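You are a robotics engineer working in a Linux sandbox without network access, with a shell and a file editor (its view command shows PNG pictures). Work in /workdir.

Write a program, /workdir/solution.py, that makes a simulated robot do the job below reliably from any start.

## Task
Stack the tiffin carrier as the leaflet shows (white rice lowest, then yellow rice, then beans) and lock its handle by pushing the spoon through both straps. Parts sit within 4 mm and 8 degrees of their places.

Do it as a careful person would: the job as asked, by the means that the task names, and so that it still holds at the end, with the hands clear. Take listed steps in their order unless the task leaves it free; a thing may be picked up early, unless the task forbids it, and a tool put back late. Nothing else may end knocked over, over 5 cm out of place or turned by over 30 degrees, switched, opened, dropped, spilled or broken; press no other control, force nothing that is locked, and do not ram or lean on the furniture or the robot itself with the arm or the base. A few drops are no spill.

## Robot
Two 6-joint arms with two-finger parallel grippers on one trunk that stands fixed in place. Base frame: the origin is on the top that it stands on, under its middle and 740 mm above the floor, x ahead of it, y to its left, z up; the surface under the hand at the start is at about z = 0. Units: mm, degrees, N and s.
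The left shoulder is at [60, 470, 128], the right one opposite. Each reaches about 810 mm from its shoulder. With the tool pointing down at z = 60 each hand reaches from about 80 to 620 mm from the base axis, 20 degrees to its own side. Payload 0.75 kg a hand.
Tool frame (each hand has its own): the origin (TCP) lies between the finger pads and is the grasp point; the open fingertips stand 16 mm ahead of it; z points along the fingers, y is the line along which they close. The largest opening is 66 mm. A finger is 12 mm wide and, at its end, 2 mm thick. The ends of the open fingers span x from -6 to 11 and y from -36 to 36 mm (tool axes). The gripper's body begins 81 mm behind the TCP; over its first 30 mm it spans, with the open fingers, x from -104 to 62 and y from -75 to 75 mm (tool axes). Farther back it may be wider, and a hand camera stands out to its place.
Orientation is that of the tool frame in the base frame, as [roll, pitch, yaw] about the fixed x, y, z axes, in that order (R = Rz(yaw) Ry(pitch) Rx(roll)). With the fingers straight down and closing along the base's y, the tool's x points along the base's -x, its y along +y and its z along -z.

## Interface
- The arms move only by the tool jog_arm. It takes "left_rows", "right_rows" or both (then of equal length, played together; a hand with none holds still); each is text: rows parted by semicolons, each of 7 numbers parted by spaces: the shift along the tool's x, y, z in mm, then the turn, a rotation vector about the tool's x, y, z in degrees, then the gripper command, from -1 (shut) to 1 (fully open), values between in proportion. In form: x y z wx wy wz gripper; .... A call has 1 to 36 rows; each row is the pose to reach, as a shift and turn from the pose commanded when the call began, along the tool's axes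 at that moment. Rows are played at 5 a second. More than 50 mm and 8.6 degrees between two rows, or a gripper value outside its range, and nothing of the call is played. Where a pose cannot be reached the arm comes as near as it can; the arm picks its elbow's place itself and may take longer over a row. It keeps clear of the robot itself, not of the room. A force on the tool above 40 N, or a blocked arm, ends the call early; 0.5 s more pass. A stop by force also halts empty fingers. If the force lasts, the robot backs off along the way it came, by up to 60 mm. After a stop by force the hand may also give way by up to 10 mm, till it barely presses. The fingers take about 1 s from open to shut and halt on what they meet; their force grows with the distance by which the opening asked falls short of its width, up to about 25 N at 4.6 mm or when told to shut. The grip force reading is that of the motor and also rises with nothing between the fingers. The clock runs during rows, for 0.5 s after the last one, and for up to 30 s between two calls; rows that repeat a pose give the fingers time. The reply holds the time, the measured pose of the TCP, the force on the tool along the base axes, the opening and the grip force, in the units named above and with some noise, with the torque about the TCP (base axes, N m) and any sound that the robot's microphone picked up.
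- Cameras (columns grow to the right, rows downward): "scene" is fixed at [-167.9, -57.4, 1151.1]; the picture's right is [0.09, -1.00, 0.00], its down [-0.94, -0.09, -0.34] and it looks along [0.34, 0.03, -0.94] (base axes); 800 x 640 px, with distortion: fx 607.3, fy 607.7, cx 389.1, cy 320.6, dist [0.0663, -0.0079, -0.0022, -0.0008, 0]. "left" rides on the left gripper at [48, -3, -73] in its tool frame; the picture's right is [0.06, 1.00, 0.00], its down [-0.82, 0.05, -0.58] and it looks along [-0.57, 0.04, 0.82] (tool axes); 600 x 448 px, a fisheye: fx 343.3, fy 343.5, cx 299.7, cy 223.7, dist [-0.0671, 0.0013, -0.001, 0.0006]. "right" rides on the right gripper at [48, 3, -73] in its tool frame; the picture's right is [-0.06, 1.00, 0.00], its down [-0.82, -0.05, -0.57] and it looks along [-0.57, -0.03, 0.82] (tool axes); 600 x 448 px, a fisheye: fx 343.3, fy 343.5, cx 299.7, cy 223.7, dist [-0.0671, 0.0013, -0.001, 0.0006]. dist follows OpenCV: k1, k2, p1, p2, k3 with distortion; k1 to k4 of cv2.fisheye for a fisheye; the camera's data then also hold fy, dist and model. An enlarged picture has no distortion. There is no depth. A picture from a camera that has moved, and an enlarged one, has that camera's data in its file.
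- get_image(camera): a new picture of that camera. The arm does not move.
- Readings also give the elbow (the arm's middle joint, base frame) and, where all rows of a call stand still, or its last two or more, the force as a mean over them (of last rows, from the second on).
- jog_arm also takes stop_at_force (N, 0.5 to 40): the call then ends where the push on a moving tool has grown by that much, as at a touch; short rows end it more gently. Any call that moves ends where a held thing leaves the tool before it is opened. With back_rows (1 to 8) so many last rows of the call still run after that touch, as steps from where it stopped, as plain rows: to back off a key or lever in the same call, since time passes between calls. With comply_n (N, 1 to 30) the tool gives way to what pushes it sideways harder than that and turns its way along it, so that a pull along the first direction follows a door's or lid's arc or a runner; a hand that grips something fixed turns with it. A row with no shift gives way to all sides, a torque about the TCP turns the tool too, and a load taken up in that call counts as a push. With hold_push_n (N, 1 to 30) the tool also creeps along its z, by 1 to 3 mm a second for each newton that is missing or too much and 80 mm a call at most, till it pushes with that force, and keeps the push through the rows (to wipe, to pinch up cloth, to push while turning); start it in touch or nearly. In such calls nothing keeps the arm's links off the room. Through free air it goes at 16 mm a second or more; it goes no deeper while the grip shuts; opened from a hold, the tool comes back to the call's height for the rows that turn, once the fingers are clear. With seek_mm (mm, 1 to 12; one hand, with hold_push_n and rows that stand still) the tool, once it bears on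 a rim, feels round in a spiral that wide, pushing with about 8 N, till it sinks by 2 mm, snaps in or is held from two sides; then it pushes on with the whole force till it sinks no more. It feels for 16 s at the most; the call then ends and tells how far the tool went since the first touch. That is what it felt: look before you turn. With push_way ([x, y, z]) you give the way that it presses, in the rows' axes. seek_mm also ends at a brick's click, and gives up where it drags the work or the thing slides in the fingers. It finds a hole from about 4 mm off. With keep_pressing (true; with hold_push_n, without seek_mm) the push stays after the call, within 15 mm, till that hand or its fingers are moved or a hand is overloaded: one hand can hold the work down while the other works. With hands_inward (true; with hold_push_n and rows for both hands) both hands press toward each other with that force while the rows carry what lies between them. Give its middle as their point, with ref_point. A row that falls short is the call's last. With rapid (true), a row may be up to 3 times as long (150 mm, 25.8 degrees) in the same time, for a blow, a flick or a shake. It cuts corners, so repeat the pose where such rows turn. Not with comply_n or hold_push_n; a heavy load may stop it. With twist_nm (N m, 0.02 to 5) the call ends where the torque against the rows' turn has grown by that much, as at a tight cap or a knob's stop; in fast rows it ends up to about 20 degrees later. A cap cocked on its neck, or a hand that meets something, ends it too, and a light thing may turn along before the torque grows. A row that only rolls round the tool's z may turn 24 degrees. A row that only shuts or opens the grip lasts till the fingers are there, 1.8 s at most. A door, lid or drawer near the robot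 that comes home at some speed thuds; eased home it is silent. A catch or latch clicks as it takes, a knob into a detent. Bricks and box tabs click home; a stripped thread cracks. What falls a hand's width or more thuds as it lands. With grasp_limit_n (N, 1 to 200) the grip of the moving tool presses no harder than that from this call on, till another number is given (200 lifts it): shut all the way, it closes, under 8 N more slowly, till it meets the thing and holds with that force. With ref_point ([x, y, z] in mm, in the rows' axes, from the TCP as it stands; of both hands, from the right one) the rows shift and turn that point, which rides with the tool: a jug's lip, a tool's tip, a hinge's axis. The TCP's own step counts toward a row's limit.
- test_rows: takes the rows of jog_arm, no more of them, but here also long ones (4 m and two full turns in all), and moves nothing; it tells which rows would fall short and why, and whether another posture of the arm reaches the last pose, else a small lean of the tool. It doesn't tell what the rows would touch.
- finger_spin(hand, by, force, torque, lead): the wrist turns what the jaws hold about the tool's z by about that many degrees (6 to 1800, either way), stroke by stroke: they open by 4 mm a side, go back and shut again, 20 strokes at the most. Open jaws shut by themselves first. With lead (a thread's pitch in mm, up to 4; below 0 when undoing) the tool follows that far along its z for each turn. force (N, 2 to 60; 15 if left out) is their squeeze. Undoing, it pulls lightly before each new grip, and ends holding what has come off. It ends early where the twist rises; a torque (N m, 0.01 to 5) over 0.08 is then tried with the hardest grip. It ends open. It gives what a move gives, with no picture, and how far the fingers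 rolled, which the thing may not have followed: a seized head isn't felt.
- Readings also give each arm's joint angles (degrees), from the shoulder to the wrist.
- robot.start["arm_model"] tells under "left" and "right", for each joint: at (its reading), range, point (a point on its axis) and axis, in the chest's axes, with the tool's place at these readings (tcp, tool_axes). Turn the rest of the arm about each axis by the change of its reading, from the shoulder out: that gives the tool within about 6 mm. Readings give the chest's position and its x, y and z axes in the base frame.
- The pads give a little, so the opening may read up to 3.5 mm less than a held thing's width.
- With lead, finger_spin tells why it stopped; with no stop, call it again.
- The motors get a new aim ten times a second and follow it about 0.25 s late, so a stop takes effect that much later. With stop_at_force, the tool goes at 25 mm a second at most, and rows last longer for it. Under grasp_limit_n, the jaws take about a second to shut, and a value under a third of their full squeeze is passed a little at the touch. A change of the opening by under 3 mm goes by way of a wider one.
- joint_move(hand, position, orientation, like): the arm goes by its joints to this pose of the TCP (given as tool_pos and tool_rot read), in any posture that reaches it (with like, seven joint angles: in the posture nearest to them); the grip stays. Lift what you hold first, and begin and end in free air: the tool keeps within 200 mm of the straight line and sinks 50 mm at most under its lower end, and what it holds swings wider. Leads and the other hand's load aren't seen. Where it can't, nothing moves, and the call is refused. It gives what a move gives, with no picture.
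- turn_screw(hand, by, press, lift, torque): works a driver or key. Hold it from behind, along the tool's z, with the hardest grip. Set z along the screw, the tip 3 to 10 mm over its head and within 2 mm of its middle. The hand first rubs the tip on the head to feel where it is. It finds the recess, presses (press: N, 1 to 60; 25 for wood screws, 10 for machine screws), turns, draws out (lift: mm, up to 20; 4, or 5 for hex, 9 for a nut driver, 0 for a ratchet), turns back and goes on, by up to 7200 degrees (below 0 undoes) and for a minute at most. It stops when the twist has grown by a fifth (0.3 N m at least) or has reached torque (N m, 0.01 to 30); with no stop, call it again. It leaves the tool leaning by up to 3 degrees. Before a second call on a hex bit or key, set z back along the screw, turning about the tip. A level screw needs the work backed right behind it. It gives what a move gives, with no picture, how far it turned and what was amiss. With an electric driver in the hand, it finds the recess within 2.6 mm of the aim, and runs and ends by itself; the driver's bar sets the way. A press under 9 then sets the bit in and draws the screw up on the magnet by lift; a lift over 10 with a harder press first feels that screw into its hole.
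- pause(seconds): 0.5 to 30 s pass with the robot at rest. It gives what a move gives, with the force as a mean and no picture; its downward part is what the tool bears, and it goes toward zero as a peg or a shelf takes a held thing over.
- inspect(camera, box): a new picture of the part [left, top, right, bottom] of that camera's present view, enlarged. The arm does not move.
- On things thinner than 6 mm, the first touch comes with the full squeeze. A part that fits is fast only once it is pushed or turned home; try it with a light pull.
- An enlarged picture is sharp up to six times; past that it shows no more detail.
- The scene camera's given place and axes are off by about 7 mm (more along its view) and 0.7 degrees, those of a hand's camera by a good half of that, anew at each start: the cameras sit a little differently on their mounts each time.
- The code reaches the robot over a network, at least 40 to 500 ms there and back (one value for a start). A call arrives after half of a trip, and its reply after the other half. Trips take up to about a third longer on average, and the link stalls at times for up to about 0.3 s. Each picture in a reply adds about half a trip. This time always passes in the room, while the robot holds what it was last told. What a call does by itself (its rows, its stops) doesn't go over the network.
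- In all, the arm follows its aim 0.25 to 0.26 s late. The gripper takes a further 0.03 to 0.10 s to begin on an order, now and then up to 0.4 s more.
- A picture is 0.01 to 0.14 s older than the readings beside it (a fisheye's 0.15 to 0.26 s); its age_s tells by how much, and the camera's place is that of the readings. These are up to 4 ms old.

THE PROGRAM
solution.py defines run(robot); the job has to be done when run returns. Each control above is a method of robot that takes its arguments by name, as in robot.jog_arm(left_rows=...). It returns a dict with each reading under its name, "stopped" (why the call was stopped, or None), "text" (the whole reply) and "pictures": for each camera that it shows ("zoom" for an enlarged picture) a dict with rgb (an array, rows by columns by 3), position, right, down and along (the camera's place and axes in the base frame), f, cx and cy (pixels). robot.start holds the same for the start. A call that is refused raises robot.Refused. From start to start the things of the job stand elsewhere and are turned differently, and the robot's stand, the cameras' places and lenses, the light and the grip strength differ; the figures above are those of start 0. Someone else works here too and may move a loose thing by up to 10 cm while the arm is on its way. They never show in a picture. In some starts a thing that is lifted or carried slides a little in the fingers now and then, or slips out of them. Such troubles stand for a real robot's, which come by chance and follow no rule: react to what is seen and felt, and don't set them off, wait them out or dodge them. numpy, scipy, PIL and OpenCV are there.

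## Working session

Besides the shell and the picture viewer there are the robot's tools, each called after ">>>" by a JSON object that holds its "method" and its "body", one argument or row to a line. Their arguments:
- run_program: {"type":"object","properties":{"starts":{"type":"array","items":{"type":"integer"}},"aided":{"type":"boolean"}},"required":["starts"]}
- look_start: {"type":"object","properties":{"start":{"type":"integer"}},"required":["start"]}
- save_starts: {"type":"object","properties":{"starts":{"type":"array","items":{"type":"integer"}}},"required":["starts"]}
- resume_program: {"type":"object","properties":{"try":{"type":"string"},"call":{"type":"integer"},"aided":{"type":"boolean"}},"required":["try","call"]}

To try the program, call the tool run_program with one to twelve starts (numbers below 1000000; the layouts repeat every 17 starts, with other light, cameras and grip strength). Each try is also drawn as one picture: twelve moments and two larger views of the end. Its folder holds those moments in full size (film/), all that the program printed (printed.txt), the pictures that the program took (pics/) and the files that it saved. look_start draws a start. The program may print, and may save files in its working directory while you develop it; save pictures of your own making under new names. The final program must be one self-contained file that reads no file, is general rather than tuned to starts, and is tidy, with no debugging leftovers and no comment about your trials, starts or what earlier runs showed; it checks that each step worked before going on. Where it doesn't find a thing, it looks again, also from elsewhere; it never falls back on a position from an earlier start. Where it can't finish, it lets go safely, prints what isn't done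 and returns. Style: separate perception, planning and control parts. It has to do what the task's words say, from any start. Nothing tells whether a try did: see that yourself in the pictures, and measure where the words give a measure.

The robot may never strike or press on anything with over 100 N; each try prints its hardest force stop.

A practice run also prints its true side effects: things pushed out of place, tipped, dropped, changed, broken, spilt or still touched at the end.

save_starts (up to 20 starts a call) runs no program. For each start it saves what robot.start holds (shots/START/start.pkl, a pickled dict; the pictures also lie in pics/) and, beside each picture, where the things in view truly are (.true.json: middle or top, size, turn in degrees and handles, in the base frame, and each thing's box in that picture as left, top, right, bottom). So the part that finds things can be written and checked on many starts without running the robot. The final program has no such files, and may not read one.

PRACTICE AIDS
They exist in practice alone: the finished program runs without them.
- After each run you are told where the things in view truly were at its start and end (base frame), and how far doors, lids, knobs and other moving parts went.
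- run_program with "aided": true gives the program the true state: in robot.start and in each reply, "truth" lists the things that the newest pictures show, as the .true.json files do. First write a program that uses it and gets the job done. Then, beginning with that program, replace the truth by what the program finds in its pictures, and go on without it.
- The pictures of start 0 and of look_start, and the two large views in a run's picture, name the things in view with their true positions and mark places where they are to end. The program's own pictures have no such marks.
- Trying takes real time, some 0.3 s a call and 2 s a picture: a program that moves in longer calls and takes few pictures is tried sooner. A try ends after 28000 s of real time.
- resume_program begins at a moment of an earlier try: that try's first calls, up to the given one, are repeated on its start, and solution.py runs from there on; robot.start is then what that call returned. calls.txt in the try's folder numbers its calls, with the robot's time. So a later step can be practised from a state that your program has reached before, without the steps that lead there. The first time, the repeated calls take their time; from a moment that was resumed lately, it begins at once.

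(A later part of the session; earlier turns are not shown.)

```bash
cd /workdir && cat src/50_find.py src/75_bench.py src/70_arm.py
```

```text
# ----------------------------------------------------------------------------
# Perception: finding things
# ----------------------------------------------------------------------------

TABLE, YELLOW, GREEN, WOOD, PLAIN, DARK, UNKNOWN = range(7)
CELL = 5.0
GRID = np.stack(np.meshgrid(np.arange(-100, 800, CELL), np.arange(-720, 721, CELL), indexing="ij"), -1)
ON_TABLE = variance(40, 40, 0.3, 0.15, 0.15, 30)
ON_BLOCK = shift(0, 0, 26)
LOOP_TURNS = range(0, 180, 12)


class View:
    """A wide picture sorted into colours, which are judged against the table's."""

    def __init__(self, eyes, hand):
        rgb = eyes.wide(hand).rgb
        self.hand, self.lens, self.q = hand, eyes.lens[hand], eyes.room.q[hand]
        r, g, b = np.log(cv2.GaussianBlur(rgb, (0, 0), 1.2).astype(np.float32) + 12).transpose(2, 0, 1)
        blue, green, light = b - r, g - (r + b) / 2, (r + g + b) / 3
        table = blue > min(0.15, np.percentile(blue, 90))
        blue, light = blue - np.median(blue[table]), light - np.median(light[table])
        self.colours = np.select([(green > 0.15) & (blue < -1.15), green > 0.15, blue < -0.85, blue > -0.22, light > -0.65],
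                                 [YELLOW, GREEN, WOOD, TABLE, PLAIN], DARK).astype(np.uint8)

    def at(self, points):
        """The colours seen at points in the camera's frame."""
        pixels = self.lens.project(points)
        column, row = np.moveaxis(np.clip(pixels + 0.5, 0, self.lens.size - 1).astype(int), -1, 0)
        in_view = self.lens.shows(pixels) & (np.linalg.norm(points, axis=-1) < 800)
        return np.where(in_view, self.colours[row, column], UNKNOWN)

    def layer(self, room, z):
        """The colours seen over the cells of the grid at a height."""
        camera = tool_pose(self.hand, self.q + room.offset[self.hand]) @ room.mount[self.hand]
        return self.at(apply(inverse(camera), np.dstack([GRID, np.full(GRID.shape[:2], z)])))


class Marks:
    """Groups of points on and round a standing thing, with the colour that each should show.

    `rest` is the thing's pose over the spot that it stands on, and `spread` how
    unsure that spot is. `yaws` are the turns in which the colours are tried, and
    `turns` those that only its edges tell. What is dark may be a finger that
    hides the thing, unless the thing is dark itself.
    """

    def __init__(self, name, groups, yaws=(0,), turns=(0,), rest=np.eye(4), spread=ON_TABLE):
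        self.name, self.groups, self.yaws, self.turns, self.rest, self.spread = name, groups, yaws, turns, rest, spread
        self.middle = groups[0][0].mean(0)
        self.blind = UNKNOWN if np.isin(DARK, groups[0][1]) else DARK

    def on_carrier(self, height):
        """The frame, as it looks with this thing uppermost in it."""
        groups = [(points + height * Z, colour) for points, colour in self.groups]
        return Marks("frame", groups, self.yaws, LOOP_TURNS if len(self.yaws) == 1 else (0,))

    def matches(self, room, views, least):
        """The (score, spot) of the places that show these colours. Table in one view is table."""
        pad, (rows, columns) = 60, GRID.shape[:2]
        tallies = {}
        for points, colour in self.groups:
            for z in set(points[:, 2]):
                layer = np.min([view.layer(room, z) for view in views], 0)
                tally = np.array([np.isin(layer, colour), layer < self.blind], np.int16)
                tallies[z, colour] = np.pad(tally, ((0, 0), (pad, pad), (pad, pad)))
        scores = np.ones((len(self.yaws), rows, columns), np.float32)
        for score, yaw in zip(scores, self.yaws):
            for points, colour in self.groups:
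                cells = (apply(turn(Z, yaw), points)[:, :2] / CELL).round().astype(int) + pad
                hits, known = sum(tallies[z, colour][:, i:i + rows, j:j + columns]
                                  for (i, j), z in zip(cells, points[:, 2]))
                score *= hits / np.maximum(known, 0.8 * len(points))
            score[:] = cv2.GaussianBlur(score, (0, 0), 0.6)
        best = scores.max(0)
        peaks = np.argwhere((best > least) & (best == cv2.dilate(best, np.ones((25, 25)))))
        return [(best[i, j], standing(*GRID[i, j], self.yaws[scores[:, i, j].argmax()])) for i, j in peaks]


def disc_marks(name, colour, inner, outer, z, turns=LOOP_TURNS):
    inside = np.r_[ring(inner, z, 16), ring(inner / 2, z, 8)]
    return Marks(name, [(inside, colour), (ring(outer, z, 24), TABLE)], turns=turns)


def spoon_marks(rest, beside, ground=TABLE, spread=ON_TABLE):
    z = round(rest[2, 3])
    stem = box_corners(np.arange(-85, 60, 12), (0,), (z,))
    bowl = ring(1, 0, 8) * (12, 7, 0) + (SPOON_BOWL, 0, z)
    around = np.r_[box_corners((-90, -78), (-12, 12), (z,)), box_corners((80, 95), (-23, 23), (z,)),
                   box_corners((-110, 110), (0,), (z,))]
    groups = [(np.r_[stem, bowl], PLAIN), (around, ground), beside]
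    return Marks("spoon", groups, range(0, 360, 4), rest=rest, spread=spread)


MARKS = [
    disc_marks("frame", PLAIN, 49, 66, 3),
    disc_marks("white rice", PLAIN, 44, 61, 58),
    disc_marks("yellow rice", YELLOW, 32, 64, 48),
    disc_marks("beans", GREEN, 32, 64, 40),
    disc_marks("lid", PLAIN, 45, 61, 6, turns=(0,)),
    Marks("handle", [(box_corners(np.linspace(-60, 60, 9), (-11, 0, 11), (3,)), PLAIN),
                     (np.r_[box_corners(np.linspace(-66, 66, 7), (-25, 25), (3,)),
                            box_corners((-75, 75), (-12, 0, 12), (3,))], TABLE)], range(0, 180, 6)),
    spoon_marks(ON_BLOCK, (box_corners(np.linspace(-30, 45, 6), (-17, 17), (14,)), WOOD)),
    spoon_marks(SPOON.rest, (box_corners(np.linspace(-60, 45, 8), (-14, 14), (5,)), TABLE)),
]
FALLEN_MARKS = [
    Marks("handle", [(box_corners(np.linspace(-28, 28, 7), (0,), (8,)), (PLAIN, DARK)),
                     *((box_corners((-24, -8, 8, 24), (y,), (8,)), TABLE) for y in (-16, 16)),
                     *((box_corners((x,), (-10, 0, 10), (8,)), TABLE) for x in (-58, 58))],
          range(0, 180, 6), (0, 180), shift(0, 49.7, 0) @ handle_tipped(101)),
    spoon_marks(shift(0, 0, 16), (box_corners(np.linspace(-60, 45, 8), (-15, 15), (16,)), (TABLE, WOOD)), (TABLE, WOOD),
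                variance(40, 40, 8, 5, 8, 30)),
]
LEAFLET_MARKS = Marks("leaflet", [(box_corners(np.linspace(-202, 202, 9), (-89, -40), (0,)), PLAIN),
                                  (box_corners(np.linspace(-200, 200, 11), (-106,), (0,)), TABLE),
                                  (box_corners((-221, 221), (-90, -75, -60), (0,)), TABLE)], range(-120, -59, 2))


class Finder:
    """Spots things by their colours in a wide picture and makes sure of them by their edges."""

    LIKELY, SURE, SAME_SIGHT = 0.68, 0.55, 0.11
    SPOTTED = np.diag([1 / 6 ** 2, 1 / 6 ** 2, 0, 0, 0, 1 / 5 ** 2])

    def __init__(self, room, eyes):
        self.room, self.eyes = room, eyes
        self.views = []

    def _marks(self, names):
        stacked = [marks.on_carrier(self.room.poses[marks.name][2, 3]) for marks in MARKS[:-2]
                   if marks.name in self.room.stack()]
        return [marks for marks in (stacked[-1:] or MARKS[:1]) + MARKS[1:] if marks.name in names]

    def _sight(self, hand, marks, spot):
        return unit(apply(inverse(self.room.camera(hand)) @ spot, marks.middle))

    def scan(self, hand, wanted):
        """Look for the wanted things in a hand's present view, and strike out those that are found."""
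        room, view = self.room, View(self.eyes, hand)
        if "leaflet" in wanted:
            self.views.append(view)
        self._spot(view, wanted, self._marks(wanted))
        self._spot(view, wanted, [marks for marks in FALLEN_MARKS if marks.name in room.poses])
        self._take_bearing(hand, set(room.poses) - set(room.holder) - wanted - {"block", "leaflet"})

    def _spot(self, view, wanted, catalogue):
        room, hand, tried = self.room, view.hand, []
        while wanted and len(tried) < 8:
            known = self._marks(set(room.poses) - set(room.holder) - wanted)
            taken = tried + [self._sight(hand, marks, room.pose(marks.name) @ inverse(marks.rest)) for marks in known]
            spotted = [(score, self._sight(hand, marks, spot), marks, spot) for marks in catalogue if marks.name in wanted
                       for score, spot in marks.matches(room, [view], self.LIKELY)]
            spotted = [s for s in spotted if all(norm(s[1] - sight) > self.SAME_SIGHT for sight in taken)]
            if not spotted:
                break
            _, aim, best, _ = max(spotted, key=lambda s: s[0])
            tried.append(aim)
            guesses = [(marks.name, spot @ turn(Z, a) @ marks.rest) for _, sight, marks, spot in spotted
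                       for a in marks.turns if norm(sight - aim) < self.SAME_SIGHT]
            wanted.discard(self.identify(hand, guesses, level(best.rest, best.spread), level(best.rest, self.SPOTTED)))

    def _take_bearing(self, hand, names):
        """Look again at the known thing in plain view whose place is least sure, which trues the arm."""
        room, doubts = self.room, {}
        for name in sorted(names):
            middle = apply(inverse(room.camera(hand)), room.pose(name)[:3, 3])
            if norm(middle) < 560 and abs(unit(middle)[0]) < (0.2 if middle[1] > -0.2 * middle[2] else 0.45) \
                    and abs(unit(middle)[1]) < 0.45:
                doubts[name] = np.trace(room.spread(hand, name)[:3, :3])
        if doubts and max(doubts.values()) > 5 ** 2:
            name = max(doubts, key=doubts.get)
            self.eyes.look(hand, [name], margin=40, jolts={name: MOVED})

    def identify(self, hand, guesses, spread, sighted=0):
        """Tell by the edges which of the (name, pose) is there, if any, and enter it in the room.

        `sighted` is what is known beyond the spread about its pose in this very view, as an inverse covariance.
        """
        picture = self.eyes.zoom(hand, np.concatenate([apply(T, SHAPES[name].skin) for name, T in guesses]), 12)
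        best = (self.SURE, None)
        for name, T in guesses if picture else []:
            trial = copy.deepcopy(self.room)
            trial.put(name, T, spread)
            fit = trial.fit(hand, name, picture, np.linalg.inv(np.linalg.inv(trial.spread(hand, name)) + sighted))
            if fit.quality > best[0] and fit.count > 0.3 * len(SHAPES[name].points):
                best = (fit.quality, name, T, fit)
        if best[1]:
            _, name, T, fit = best
            self.room.put(name, T, spread)
            self.room.update(hand, name, fit)
            if name == "spoon" and np.isclose(T[2, 3], ON_BLOCK[2, 3]):
                self.room.put("block", self.room.pose(name) @ inverse(ON_BLOCK) @ shift(7, 0, 0), 0)
        return best[1]

    def beans_show(self, hand):
        """Whether a hand's camera sees green in the beans' tier."""
        room = self.room
        view = View(self.eyes, hand)
        points = apply(room.pose("beans"), np.r_[ring(30, 40), ring(15, 40)])
        return (view.at(apply(inverse(room.camera(hand)), points)) == GREEN).mean() > 0.25

    def place_leaflet(self):
        """Enter the leaflet, which is only in the way, where all views so far show it. Tell whether that is sure."""
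        score, T = max(LEAFLET_MARKS.matches(self.room, self.views, 0.4), key=lambda match: match[0], default=(0, None))
        if score:
            self.room.put("leaflet", T, 0)
        return score > self.LIKELY
# ----------------------------------------------------------------------------
# Control: getting about and looking round
# ----------------------------------------------------------------------------

SURVEY_ROUNDS = [(230, 290, -15, (0, 25, 50, 75, 100)), (300, 300, 0, (-15, 12, 37, 62, 87)),
                 (170, 280, -25, (110, 85, 60, 35, 10, -15))]


def hovering(hand, bearing, radius=230.0, height=290.0, lean=0.0):
    """Tool pose at a bearing from the shoulder, counted toward the other arm."""
    yaw = bearing if hand == "right" else -bearing
    return grasp(SHOULDERS[hand] * [1, 1, 0] + apply(turn(Z, yaw), (radius, 0, height)), yaw, lean)


class Bench:
    """The two arms and their eyes."""

    def __init__(self, robot):
        self.room = Room(robot.start)
        self.eyes = Eyes(robot, self.room)
        self.finder = Finder(self.room, self.eyes)
        self.arms = {hand: Arm(robot, self.room, hand) for hand in HANDS}

    def free_hands(self):
        return [hand for hand in HANDS if not self.arms[hand].load]

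    def go(self, hand, T, opening=66, short=0.0, insist=True):
        """Bring a hand to a pose, or `short` of it. If need be, the other arm makes way."""
        arm = self.arms[hand]
        if not arm.load:
            arm.jaws = opening / 33 - 1
        try:
            arm.travel(T, self.room.things(but=[arm.load]) + self.room.arm(other(hand)), short)
        except NoWay:
            if not (insist and self.park(other(hand), insist=False)):
                raise
            self.go(hand, T, opening, short, insist=False)

    def park(self, hand, insist=True):
        """Send a free hand home, and tell whether it had to move."""
        home = hovering(hand, 0)
        away = hand in self.free_hands() and norm(self.room.tool(hand)[:3, 3] - home[:3, 3]) > 40
        if away:
            self.go(hand, home, insist=insist)
        return away

    def look_from(self, hand, options, points, blockers=(), obstacles=()):
        """Bring a hand to the best of some (cost, tool pose) for seeing the points."""
        room = self.room
        obstacles = [*obstacles, *room.things(), *room.arm(other(hand))]
        blockers = [*blockers, *room.arm(other(hand))]
        for _ in range(4):
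            T = best_viewpoint(hand, room.mount[hand], self.eyes.lens[hand], options, points, blockers, obstacles)
            with contextlib.suppress(NoWay):
                return self.go(hand, T)
            options = [option for option in options if norm(option[1][:3, 3] - T[:3, 3]) > 120]
        raise NoWay(f"the {hand} hand finds no way to a place to look from")

    def survey(self, wanted):
        """Look over the whole table, from one round of places after another, till all are found."""
        for radius, height, lean, bearings in SURVEY_ROUNDS:
            for hand in self.free_hands():
                for bearing in bearings:
                    if not wanted:
                        return
                    with contextlib.suppress(Trouble):
                        self.park(other(hand))
                        self.go(hand, hovering(hand, bearing, radius, height, lean))
                        self.finder.scan(hand, wanted)
            if "leaflet" in wanted and self.finder.place_leaflet():
                wanted.remove("leaflet")
        if wanted - {"leaflet"}:
            raise Lost("not found: " + ", ".join(sorted(wanted)))

    def search(self, name):
        """Find a thing afresh: first round where it was, then everywhere."""
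        wanted, place = {name}, self.room.pose(name)[:3, 3] * [1, 1, 0]
        for hand in sorted(self.free_hands(), key=lambda hand: norm(self.room.tool(hand)[:3, 3] - place)):
            if wanted:
                with contextlib.suppress(Trouble):
                    self.park(other(hand))
                    options = [(cost - 3 * way[2], T) for cost, T, way in viewpoints(hand, place, (400, 470), (45, 60, 75, 85))
                               if T[2, 3] > STRAP_TOP + 70]
                    self.look_from(hand, options, place + np.r_[ring(150, 0), ring(70, 50)])
                    self.finder.scan(hand, wanted)
        self.survey(wanted)


# ----------------------------------------------------------------------------
# Control: moving an arm
# ----------------------------------------------------------------------------

class Arm:
    """Moves one arm to true poses, allowing for its sag, friction and reading errors."""

    SLACK = np.array([0.23, 0.5, 0.28, 0.14, 0.12, 0.22])    # how far a joint trails its command
    JITTER = np.array([0.1, 0.2, 0.15, 0.1, 0.1, 0.15])      # how unsure a small move of a joint is
    PRESS = 11.0                                             # more upward force than friction feigns

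    def __init__(self, robot, room, hand):
        self.robot, self.room, self.hand = robot, room, hand
        self.jaws = 1.0
        self.sag, self.bare_sag, self.slack = np.zeros(6), np.zeros(6), np.zeros(6)
        self.hangs_free, self.presses = False, False
        self._resume(robot.start)

    def _resume(self, reply):
        """Make the commanded pose known again by commanding the present one."""
        hand = self.hand
        self.command = read_pose(reply, hand)
        with contextlib.suppress(self.robot.Refused):
            self.room.read_reply(self.robot.joint_move(
                hand=hand, position=reply[hand + "_tool_pos"], orientation=reply[hand + "_tool_rot"],
                like=reply[hand + "_joint angles"]))

    @property
    def load(self):
        return next((name for name, hand in self.room.holder.items() if hand == self.hand), None)

    def _play(self, commands, **options):
        steps = (to_step(inverse(self.command) @ T) for T in commands)
        rows = ";".join(" ".join(f"{v:.3f}" for v in (*step, self.jaws)) for step in steps)
        try:
            reply = self.robot.jog_arm(**{self.hand + "_rows": rows}, **options)
        except self.robot.Refused as refusal:
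            self.hangs_free = False
            raise Trouble(f"a move of the {self.hand} arm was refused: {refusal}") from refusal
        self.command = commands[-1]
        self.room.read_reply(reply)
        self.presses = reply[self.hand + "_wrist_force"][2] > self.PRESS
        self.hangs_free &= not (self.presses or reply["stopped"])
        if reply["stopped"]:
            self._resume(reply)
            raise Trouble(f"the {self.hand} arm was stopped: {reply['stopped']}")

    def follow(self, path, touching=False, **options):
        """Go through true joint angles, one set a row."""
        room, hand = self.room, self.hand
        if self.hangs_free:
            self.sag = joints(hand, self.command) - room.q[hand] - self.slack
            if not self.load:
                self.bare_sag = self.sag
        last, commands = room.joints(hand), []
        error = last - room.q[hand]
        for q in path:
            self.slack = np.clip(self.slack + 10 * (q - last), -self.SLACK, self.SLACK)
            commands.append(tool_pose(hand, q - error + self.sag + self.slack))
            last = q
        self.hangs_free = not touching
        self._play(commands + commands[-1:], **options)

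    def unload(self):
        """From now on, do not make up for the weight of what is held."""
        self.sag, self.hangs_free = self.bare_sag, False

    def slide(self, goal, pace=8.0, touching=False, **options):
        """Go straight to a tool pose, by `pace` mm a row."""
        start = self.room.tool(self.hand)
        step = to_step(inverse(start) @ goal)
        count = min(int(max(norm(step[:3]), 4 * norm(step[3:])) / pace) + 1, 34)
        path = [joints(self.hand, start @ from_step(step * t)) for t in np.arange(1, count + 1) / count]
        if min(map(joint_margin, path)) < min(joint_margin(path[0]) - 2, -9):
            raise Trouble(f"the {self.hand} arm does not reach")
        self.follow(path, touching, **options)

    def ease(self):
        """Stop pressing on what is below the hand."""
        if self.presses:
            self.slide(shift(0, 0, 0.5) @ self.room.tool(self.hand), touching=True)

    def lift(self, height, pace):
        """Go straight up by so much, or as far as the arm gets."""
        tool = self.room.tool(self.hand)
        least = min(joint_margin(self.room.joints(self.hand)), 0) - 4
        for up in np.arange(height, 0, -5):
            if joint_margin(joints(self.hand, shift(0, 0, up) @ tool)) > least:
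                return self.slide(shift(0, 0, up) @ tool, pace)

    def nudge(self, point, step, tolerance):
        """Shift a frame that rides with the tool by a small step, with the joints that do it most surely."""
        q = self.room.joints(self.hand)
        rates = carry_step(inverse(point)) @ joint_steps(self.hand, q) / tolerance[:, None]
        wanted, unsure = step / tolerance, np.square(rates * self.JITTER).sum(0)
        options = []
        for used in itertools.product((0, 1), repeat=6):
            change = np.linalg.solve((rates * used).T @ (rates * used) + 0.02 * np.eye(6), (rates * used).T @ wanted)
            options.append((norm(rates @ change - wanted) ** 2 + unsure @ used, change))
        change = min(options[1:], key=lambda option: option[0])[1]
        count = int(np.abs(change * JOINT_LEVERS).max() / 8) + 2
        self.follow([q + change * t for t in np.arange(1, count + 1) / count])

    def travel(self, goal, obstacles, short=0.0):
        """Go toward a tool pose by a free route, till what is held is within `short` of its end, as seen from above."""
        room, hand = self.room, self.hand
        load = room.poses[self.load] if self.load else np.eye(4)
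        planner = RoutePlanner(hand, room.opening[hand], obstacles, self.load and (SHAPES[self.load], load))
        for stop in planner.route(room.joints(hand), joints(hand, goal)):
            leg = functools.partial(planner.between, room.joints(hand), stop)
            shares = list(itertools.takewhile(
                lambda share: norm(((tool_pose(hand, leg(share)) - goal) @ load)[:2, 3]) >= short, np.linspace(0, 1, 41)))
            if len(shares) > 1:
                self._glide(leg, shares, pace=26 if self.load else 38)
            if len(shares) < 41:
                break

    def _glide(self, leg, shares, pace):
        """Go along a leg, which gives the joint angles for each share of it, with soft starts and stops."""
        tools = [tool_pose(self.hand, leg(share)) for share in shares]
        steps = np.array([to_step(inverse(a) @ b) for a, b in zip(tools, tools[1:])])
        effort = np.r_[0, np.cumsum(np.maximum(np.linalg.norm(steps[:, :3], axis=1),
                                               5.5 * np.linalg.norm(steps[:, 3:], axis=1)))]
        pieces = int(effort[-1] / (17 * pace)) + 1
        count = int(1.57 * effort[-1] / pieces / pace) + 2
        eased = (1 - np.cos(np.pi * np.arange(1, count + 1) / count)) / 2
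        for piece in range(pieces):
            self.follow([leg(share) for share in np.interp((piece + eased) / pieces * effort[-1], effort, shares)])

    def set_jaws(self, opening):
        """Open to a width, or shut for a width of 0, and return the width reached."""
        self.jaws, self.hangs_free = opening / 33 - 1, False
        self._play([self.command] * 4)
        return self.room.opening[self.hand]
```

```bash
cd /workdir && grep -v "^\[.*\]  move" runs/021_start103/log.txt | cut -c1-200; ls runs/021_start103/pics | tr '\n' ' '
```

```text
[  3     2]    fit l left        q0.94 n 87 d[ 6.2 -3.4 -0.8  0.1  0.2  0.1] sd[4.1 4.1 4.  0.5 0.5 0.5]
[  4     2]    fit r right       q0.93 n 87 d[ 4.1  1.  -3.4 -0.1  0.1  0. ] sd[4.1 4.1 4.  0.5 0.5 0.5]
[  4     2] == park  right
[  8    10] == identify handle [520. 320.]  handle: n417 0.74
[  8    10] == park  right
[ 11    14] == identify beans [115. 195.]  beans: n421 0.84 0.84 0.68 0.67
[ 12    14] == identify None [ 330. -215.]  frame: n0 0.00 0.00 0.00 0.00 lid: n0 0.00
[ 13    14] == identify frame [425.  85.]  frame: n348 0.62 0.62 0.61 0.40 lid: n163 0.31 white rice: n205 0.30 0.27 0.27 0.26
[ 14    14]    fit l handle      q0.69 n382 d[ 0.7  0.4 -0.3 -0.2  0.1  0.1] sd[6.3 5.4 1.3 0.2 0.2 0.7]
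[ 14    14] == park  right
[ 17    24] == identify lid [ 305. -145.]  lid: n226 0.85 white rice: n345 0.22 0.22 0.22 0.22
[ 18    24] == identify white rice [250.  10.]  white rice: n294 0.75 0.75 0.65 0.64
[ 19    24]    fit l frame       q0.69 n609 d[ 0.7  0.6 -1.2  0.   0.1 -0.4] sd[4.6 4.2 1.  0.2 0.2 0.9]
[ 19    24] == park  right
[ 22    33] == identify spoon [ 155. -270.]  spoon: n333 0.67
[ 23    33]    fit l white rice  q0.71 n418 d[-0.4  1.8 -0.   0.1 -0.1  0.2] sd[5.7 3.5 1.6 0.2 0.4 0.7]
[ 23    33] == park  right
[ 26    36]    fit l beans       q0.82 n263 d[-0.8  2.6  1.5  0.   0.4 -0. ] sd[4.8 5.6 2.4 0.6 0.6 0.8]
[ 26    36] == park  left
[ 29    45] == park  left
[ 32    48]    fit r spoon       q0.85 n315 d[-9.5 -9.5 12.2 -1.   1.3  1.8] sd[17.  26.1  9.   2.8  2.3  4.3]
[ 32    48] == park  left
[ 35    51]    fit r lid         q0.82 n232 d[-2.1 -0.  -6.4 -0.1  1.1 -0.1] sd[ 5.4  8.   8.1  1.3  1.4 30. ]
[ 35    51] == park  left
[ 38    54]    fit r white rice  q0.76 n415 d[-0.5  1.8  0.3  0.5  0.  -0.3] sd[6.3 5.8 4.8 0.7 0.6 0.9]
[ 38    54] == park  left
[ 41    57]    fit r spoon       q0.62 n316 d[-0.9 -1.  -0.1  0.1 -0.3 -0.2] sd[5.6 4.1 2.4 0.5 0.7 0.7]
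[ 41    57]    wide r spoon       q0.63 n316 d[-1.3 -1.2  0.4  0.2 -0.6 -0.3]
[ 41    57] == leaflet [0.95]
[ 41    57] == found {'handle': [517.1, 305.9, -0.0, 149.3], 'beans': [116.5, 197.9, 0.1, 123.5], 'frame': [421.5, 80.9, -0.2, -1.4], 'lid': [325.4, -210.7, -0.0, 0.0], 'white rice': [247.0, 14.6, 0.1
[ 41    57] == offsets {'left': array([ 0.4,  0.2,  0.3, -1. , -0.1,  1.4]), 'right': array([ 0.3, -0.2,  0.5, -1.7, -1.5,  1.2])}
[ 41    57] == park  right
[ 44    66] == park  right
[ 47    69]    fit l handle      q0.72 n435 d[ 2.7 -1.1 -2.2 -0.1 -0.4  0.1] sd[8.  9.2 6.8 0.8 1.  1.2]
[ 47    69] == park  right
[ 49    72] == park  right
[ 52    75]    fit l white rice  q0.72 n442 d[-1.5 -2.4  2.1 -0.4  0.1  0.1] sd[7.1 6.2 5.3 0.8 0.6 0.9]
[ 52    75] == park  right
[ 54    78] == park  left
[ 57    85] == park  left
[ 59    88] == park  left
[ 62    91]    fit r lid         q0.84 n236 d[-0.2 -0.5  0.6 -0.1  0.1 -0.1] sd[ 8.4  8.3  5.1  0.9  1.  30. ]
[ 62    91] == park  left
[ 65    94]    fit r frame       q0.71 n665 d[-0.3  1.1 -0.6  0.2  0.1 -0.4] sd[7.2 6.6 6.  0.7 0.6 1.1]
[ 65    94] == park  left
[ 67    97] == park  right
[ 70   109] == park  right
[ 73   112]    fit l beans       q0.82 n367 d[-1.5  2.3  1.2  0.3  0.3 -0.1] sd[7.2 7.8 3.8 0.9 1.  1.1]
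[ 73   112] == park  right
[ 75   114] == park  right
[ 77   117] == park  right
[ 79   120] == park  right
[ 81   122] == park  left
[ 85   132]    fit r spoon       q0.73 n179 d[ 0.5 -2.9  1.2 -0.1 -0.3 -0. ] sd[7.9 6.2 3.7 0.9 1.  1. ]
[ 85   132] == park  left
[ 87   134] == park  left
[ 90   137]    fit r lid         q0.76 n230 d[ 0.1  0.8 -1.5  0.2  0.2 -0.1] sd[ 6.1  6.7  4.6  0.8  0.7 30. ]
[ 90   137] == park  left
[ 93   140]    fit r lid         q0.77 n233 d[-0.4  0.6  1.2  0.2  0.   0. ] sd[ 5.2  4.9  3.3  0.6  0.6 30. ]
[ 93   140] == park  left
[ 95   143] == park  left
[ 97   146] == TROUBLE not found: yellow rice
[ 97   146] == park  left
[ 97   146] == park  right
000_left.json 000_left.png 000_right.json 000_right.png 000_scene.json 000_scene.png 003_zoom.json 003_zoom.png 004_zoom.json 004_zoom.png 008_left.json 008_left.png 009_zoom.json 009_zoom.png 012_left.json 012_left.png 013_zoom.json 013_zoom.png 014_zoom.json 014_zoom.png 015_zoom.json 015_zoom.png 016_zoom.json 016_zoom.png 019_left.json 019_left.png 020_zoom.json 020_zoom.png 021_zoom.json 021_zoom.png 023_zoom.json 023_zoom.png 025_left.json 025_left.png 027_zoom.json 027_zoom.png 028_zoom.json 028_zoom.png 030_left.json 030_left.png 031_zoom.json 031_zoom.png 035_right.json 035_right.png 037_right.json 037_right.png 038_zoom.json 038_zoom.png 041_right.json 041_right.png 042_zoom.json 042_zoom.png 045_right.json 045_right.png 046_zoom.json 046_zoom.png 048_right.json 048_right.png 049_zoom.json 049_zoom.png 053_left.json 053_left.png 055_left.json 055_left.png 057_zoom.json 057_zoom.png 059_left.json 059_left.png 062_left.json 062_left.png 063_zoom.json 063_zoom.png 065_left.json 065_left.png 069_right.json 069_right.png 071_right.json 071_right.png 074_right.json 074_right.png 075_zoom.json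 075_zoom.png 078_right.json 078_right.png 079_zoom.json 079_zoom.png 081_right.json 081_right.png 086_left.json 086_left.png 088_left.json 088_left.png 089_zoom.json 089_zoom.png 091_left.json 091_left.png 094_left.json 094_left.png 096_left.json 096_left.png 099_left.json 099_left.png 103_right.json 103_right.png 104_zoom.json 104_zoom.png 106_right.json 106_right.png 108_right.json 108_right.png 109_zoom.json 109_zoom.png 112_right.json 112_right.png 113_zoom.json 113_zoom.png 115_right.json 115_right.png 117_right.json 117_right.png 
```

```bash
cd /workdir && grep -E "== (plan|TROUBLE|identify|in_place|search|recover|found)|STOPPED" runs/021_start100/log.txt | cut -c1-220
```

```text
[  8    11] == identify beans [260. 180.]  beans: n395 0.84 0.84 0.69 0.69
[  9    11] == identify handle [315. 340.]  handle: n255 0.70
[ 12    18] == identify frame [ 85. 150.]  white rice: n407 0.24 0.24 0.23 0.23 lid: n231 0.31 frame: n687 0.72 0.72 0.72 0.72
[ 16    28] == identify yellow rice [ 95. 305.]  yellow rice: n367 0.88 0.88 0.72 0.71
[ 20    34] == identify white rice [235. -60.]  white rice: n395 0.77 0.77 0.77 0.64
[ 24    41] == identify lid [ 250. -330.]  lid: n102 0.78
[ 38    61] == identify spoon [ 120. -290.]  spoon: n343 0.84
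[ 42    66] == found {'beans': [258.2, 172.4, -0.0, 90.5], 'handle': [317.0, 339.9, 0.1, 19.4], 'frame': [91.0, 142.3, -0.3, 43.0], 'yellow rice': [89.4, 311.2, 0.1, 8.7], 'white rice': [238.9, -62.3, 0.1, 84.3], 'lid': 
[ 42    66] == plan white rice left cost 0.3 tilt 0 at [ 5.3 50.8 41. ] last True [ 91.  142.3   2.7]
[ 61   120] STOPPED time: 119.6
[ 62   121] == TROUBLE the left arm was stopped: stopped in row 13 (left hand): the held thing left the tool; the commanded pose is now the measured one
[ 62   121] == recover white rice
[ 66   126] == identify None [ 92.  142.4]  white rice: n373 0.30 0.30 0.19 0.19
[ 67   126] == identify None [ 92.  142.4]  white rice: n345 0.42 0.33 0.32 0.26
[ 67   126] == search  white rice
[ 77   164] == identify None [255.  90.]  white rice: n327 0.28 0.28 0.23 0.20
[121   233] == identify None [10. 25.]  white rice: n216 0.20 0.18 0.18 0.14
[122   233] == identify None [250.  95.]  white rice: n349 0.14 0.14 0.13 0.13
[160   301] == identify None [ -5. -40.]  white rice: n283 0.11 0.11 0.11 0.11
[176   319] == TROUBLE not found: white rice
[176   319] == recover white rice
[177   321] == search  white rice
[181   329] == identify None [5. 5.]  white rice: n88 0.18 0.15 0.12 0.10
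[226   401] == identify None [245. 100.]  white rice: n333 0.15 0.15 0.15 0.15
[230   407] == identify None [10. 25.]  white rice: n183 0.18 0.17 0.14 0.14
[231   407] == identify None [250.  95.]  white rice: n350 0.14 0.14 0.13 0.13
[284   490] == TROUBLE not found: white rice
[285   492] == TROUBLE the white rice could not be brought into the carrier
```

```bash
cd /workdir && grep -E "== (plan|TROUBLE|identify|in_place|search|recover|found)|STOPPED" runs/021_start98/log.txt | cut -c1-200
```

```text
[  8    11] == identify yellow rice [225. 330.]  yellow rice: n399 0.84 0.84 0.66 0.66
[  9    11] == identify beans [285. 120.]  beans: n285 0.81 0.81 0.71 0.68
[ 12    19] == identify handle [410. 290.]  handle: n381 0.68
[ 13    19] == identify frame [500.  25.]  lid: n159 0.26 white rice: n205 0.25 0.24 0.24 0.24 frame: n347 0.60 0.60 0.59 0.37
[ 17    27] == identify lid [ 355. -265.]  lid: n225 0.78 white rice: n319 0.19 0.18 0.18 0.18
[ 21    33] == identify white rice [ 175. -120.]  white rice: n393 0.68 0.68 0.57 0.57
[ 28    47] == identify spoon [ 240. -410.]  spoon: n315 0.86
[ 39    59] == found {'yellow rice': [240.1, 343.0, 0.0, 85.2], 'beans': [286.2, 112.9, 0.0, 86.0], 'handle': [408.8, 291.8, 0.0, 125.6], 'frame': [501.8, 26.5, -0.1, 95.7], 'lid': [384.6, -355.7, -0.
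[ 39    59] == plan white rice right cost 5.6 tilt 0 at [ 0.  51.1 41. ] last False [370. -50.   0.]
[ 58   103] == plan white rice left cost 5.7 tilt 40 at [-44.3  25.5  43.5] last True [502.   26.5   2.9]
[116   194] == in_place white rice True
[117   198] == plan yellow rice left cost 5.6 tilt 0 at [ 0.  51.1 33. ] last False [520. 350.   0.]
[140   261] == plan yellow rice left cost 5.7 tilt 40 at [-44.3  25.5  35.5] last True [501.6  24.9  56.9]
[204   346] == TROUBLE the left arm does not reach
[204   346] == recover yellow rice
[216   374] == plan yellow rice left cost 5.8 tilt 40 at [-41.3  30.   35.5] last True [502.5  25.8  56.9]
[284   472] == TROUBLE the yellow rice does not go over the straps
[284   472] == recover yellow rice
[296   500] == plan yellow rice left cost 7.3 tilt 40 at [-41.3  30.   35.5] last True [502.5  25.3  57. ]
[347   576] == in_place yellow rice True
[348   581] == plan beans left cost 4.9 tilt 40 at [-41.3  30.   27.5] last True [503.2  24.5 102.8]
[403   661] == in_place beans True
[404   664] == plan lid right cost 7.5 tilt 0 at [ 0.   0.  13.8] last False [370. -50.   0.]
[424   711] == plan lid left cost 7.5 tilt 40 at [ 1.4  0.  14.3] last True [503.6  24.5 140.4]
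[472   780] == in_place lid True
[473   783] == plan handle left cost 4.5 tilt 39 at [ 5.7  6.8 39.5] last True [504.3  24.3 164.8]
[523   849] == in_place handle True
[524   851] == plan spoon right cost 9.6 tilt 0 at [ 41.   0. -10.] last False [370.  -50.    4.8]
[545   904] == plan spoon left cost 9.3 tilt 28 at [37.3  0.  -8. ] last True [502.9  37.2 171.8]
[562   938] == TROUBLE the spoon is not held as it should be
[562   938] == recover spoon
[565   940] == TROUBLE the spoon is not held as it should be
[565   940] == recover spoon
[568   942] == TROUBLE the spoon is not held as it should be
[568   942] == recover spoon
[571   945] == TROUBLE the spoon is not held as it should be
[571   945] == recover spoon
[574   947] == TROUBLE the spoon is not held as it should be
[574   947] == recover spoon
[577   950] == TROUBLE the spoon is not held as it should be
[577   950] == recover spoon
[580   952] == TROUBLE the spoon is not held as it should be
[580   952] == recover spoon
[583   954] == TROUBLE the spoon is not held as it should be
[583   954] == recover spoon
[586   956] == TROUBLE the spoon is not held as it should be
[586   956] == recover spoon
[589   959] == TROUBLE the spoon is not held as it should be
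[589   959] == recover spoon
[592   961] == TROUBLE the spoon is not held as it should be
[592   961] == recover spoon
[595   964] == TROUBLE the spoon is not held as it should be
[599   976] == TROUBLE the spoon could not be brought into the carrier
```

```bash
cd /workdir && grep -E "== (plan|TROUBLE|identify|in_place|search|recover|found)|STOPPED" runs/021_start108/log.txt | cut -c1-200
```

```text
[  8    11] == identify yellow rice [280. 395.]  yellow rice: n357 0.81 0.81 0.65 0.64
[  9    11] == identify handle [265. 165.]  handle: n414 0.77
[ 12    18] == identify frame [405. 135.]  lid: n171 0.27 white rice: n231 0.28 0.28 0.27 0.26 frame: n360 0.61 0.61 0.61 0.38
[ 13    18] == identify None [ 405. -270.]  white rice: n0 0.00 0.00 0.00 0.00
[ 17    26] == identify beans [240. -25.]  beans: n184 0.79 0.79 0.71 0.68
[ 21    32] == identify white rice [ 205. -190.]  white rice: n376 0.67 0.67 0.57 0.56
[ 28    47] == identify lid [ 420. -390.]  lid: n205 0.80
[ 29    47] == identify spoon [ 235. -400.]  spoon: n315 0.80
[ 40    62] == found {'yellow rice': [276.2, 376.7, 0.1, 31.8], 'handle': [272.5, 169.1, -0.0, 95.0], 'frame': [410.5, 139.2, -0.2, -10.0], 'beans': [236.3, -21.6, 0.1, 127.2], 'white rice': [213.5, -
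[ 40    62] == plan white rice right cost 0.5 tilt 0 at [ 0.  51.1 41. ] last False [120. 100.   0.]
[ 51    88] == TROUBLE the white rice has slid toward the fingertips
[ 51    88] == recover white rice
[ 52    92] STOPPED time: 92.0
[ 53    93] == TROUBLE the right arm was stopped: stopped in row 8 (right hand): the held thing left the tool; the commanded pose is now the measured one
[ 53    93] == recover white rice
[ 56   100] == search  white rice
[ 60   110] == identify white rice [ 200. -195.]  white rice: n321 0.81 0.81 0.57 0.56
[ 61   110] == plan white rice right cost 0.5 tilt 0 at [ 0.  51.1 41. ] last False [ 120. -100.    0.]
[ 67   138] == TROUBLE the white rice is not where it was
[ 67   138] == recover white rice
[ 68   141] == search  white rice
[ 72   152] == identify white rice [ 290. -230.]  white rice: n374 0.82 0.82 0.63 0.63
[ 73   152] == plan white rice right cost 0.6 tilt 0 at [-15.8  48.6  41. ] last False [120. 100.   0.]
[ 81   178] == TROUBLE the white rice is not held as it should be
[ 81   178] == recover white rice
[ 84   185] == search  white rice
[ 87   188] == identify white rice [ 285. -240.]  white rice: n345 0.83 0.83 0.59 0.58
[ 88   188] == plan white rice right cost 0.6 tilt 0 at [15.8 48.6 41. ] last False [120. 100.   0.]
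[107   245] == plan white rice left cost 0.5 tilt 0 at [-5.3 50.8 41. ] last True [410.5 139.9   2.8]
[161   335] == in_place white rice True
[162   341] == plan yellow rice left cost 0.3 tilt 0 at [-5.3 50.8 33. ] last True [410.4 140.3  56.8]
[208   426] == in_place yellow rice True
[209   431] == plan beans left cost 0.2 tilt 0 at [-5.3 50.8 25. ] last True [410.1 139.6 102.9]
[252   507] == in_place beans True
[253   510] == plan lid right cost 3.0 tilt 0 at [ 0.   0.  13.8] last False [320.   0.   0.]
[272   556] == plan lid left cost 3.0 tilt 0 at [ 0.   0.  13.8] last True [410.2 140.1 140.5]
[323   645] == in_place lid True
[324   648] == plan handle left cost 1.2 tilt 22 at [ 3.9  3.7 37.4] last True [410.1 140.3 164.8]
[370   726] == in_place handle True
[371   728] == plan spoon right cost 7.7 tilt 0 at [ 41.   0. -10.] last False [270.    0.    4.8]
[387   760] == TROUBLE the spoon has slid toward the fingertips
[387   760] == recover spoon
[394   774] == plan spoon right cost 8.3 tilt 20 at [43.8 -0.  -8.7] last False [220.    0.    4.8]
[412   812] STOPPED time: 812.2
[413   813] == TROUBLE the right arm was stopped: stopped in row 5 (right hand): the force on the tool passed its limit at 41 N (the readings are from after the stop); the commanded pose is now the me
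[413   813] == recover spoon
[413   813] == TROUBLE the right hand cannot put the spoon down as it holds it
[413   813] == recover spoon
[413   813] == TROUBLE the right hand cannot put the spoon down as it holds it
[413   813] == recover spoon
[413   813] == TROUBLE the right hand cannot put the spoon down as it holds it
[413   813] == recover spoon
[413   813] == TROUBLE the right hand cannot put the spoon down as it holds it
[413   813] == recover spoon
[413   813] == TROUBLE the right hand cannot put the spoon down as it holds it
[413   813] == recover spoon
[413   813] == TROUBLE the right hand cannot put the spoon down as it holds it
[413   813] == recover spoon
[413   813] == TROUBLE the right hand cannot put the spoon down as it holds it
[413   813] == recover spoon
[413   813] == TROUBLE the right hand cannot put the spoon down as it holds it
[413   813] == recover spoon
[413   813] == TROUBLE the right hand cannot put the spoon down as it holds it
[413   813] == recover spoon
[413   813] == TROUBLE the right hand cannot put the spoon down as it holds it
[413   813] == recover spoon
[413   813] == TROUBLE the right hand cannot put the spoon down as it holds it
[413   813] == TROUBLE a move of the right arm was refused: row 1 steps farther than a row can; nothing moved
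[415   817] STOPPED time: 817.3
[416   818] == TROUBLE the right arm was stopped: stopped in row 3 (right hand): the force on the tool passed its limit at 56 N (the readings are from after the stop); the commanded pose is now the me
[417   820] STOPPED time: 820.1
[418   821] == TROUBLE the right arm was stopped: stopped in row 3 (right hand): the force on the tool passed its limit at 51 N (the readings are from after the stop); the commanded pose is now the me
```

```bash
cd /workdir && cat dev/mont.py; P=runs/021_start103/pics; python3 dev/mont.py /tmp/m.png 3 0.8 $P/000_scene.png $P/000_left.png $P/008_left.png $P/012_left.png $P/053_left.png $P/055_left.png $P/096_left.png $P/099_left.png $P/094_left.png
```

```text
import cv2,sys,numpy as np
out=sys.argv[1]; cols=int(sys.argv[2]); sc=float(sys.argv[3])
ims=[cv2.imread(f) for f in sys.argv[4:]]
ims=[cv2.resize(i,None,fx=sc,fy=sc,interpolation=cv2.INTER_AREA if sc<1 else cv2.INTER_CUBIC) for i in ims]
H=max(i.shape[0] for i in ims);W=max(i.shape[1] for i in ims)
rows=(len(ims)+cols-1)//cols
M=np.zeros((rows*H,cols*W,3),np.uint8)
for k,(i,f) in enumerate(zip(ims,sys.argv[4:])):
    r,c=divmod(k,cols); M[r*H:r*H+i.shape[0],c*W:c*W+i.shape[1]]=i
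    cv2.putText(M,f.split('/')[-1][:-4],(c*W+3,r*H+12),0,0.45,(0,255,255),1)
cv2.imwrite(out,M)
```

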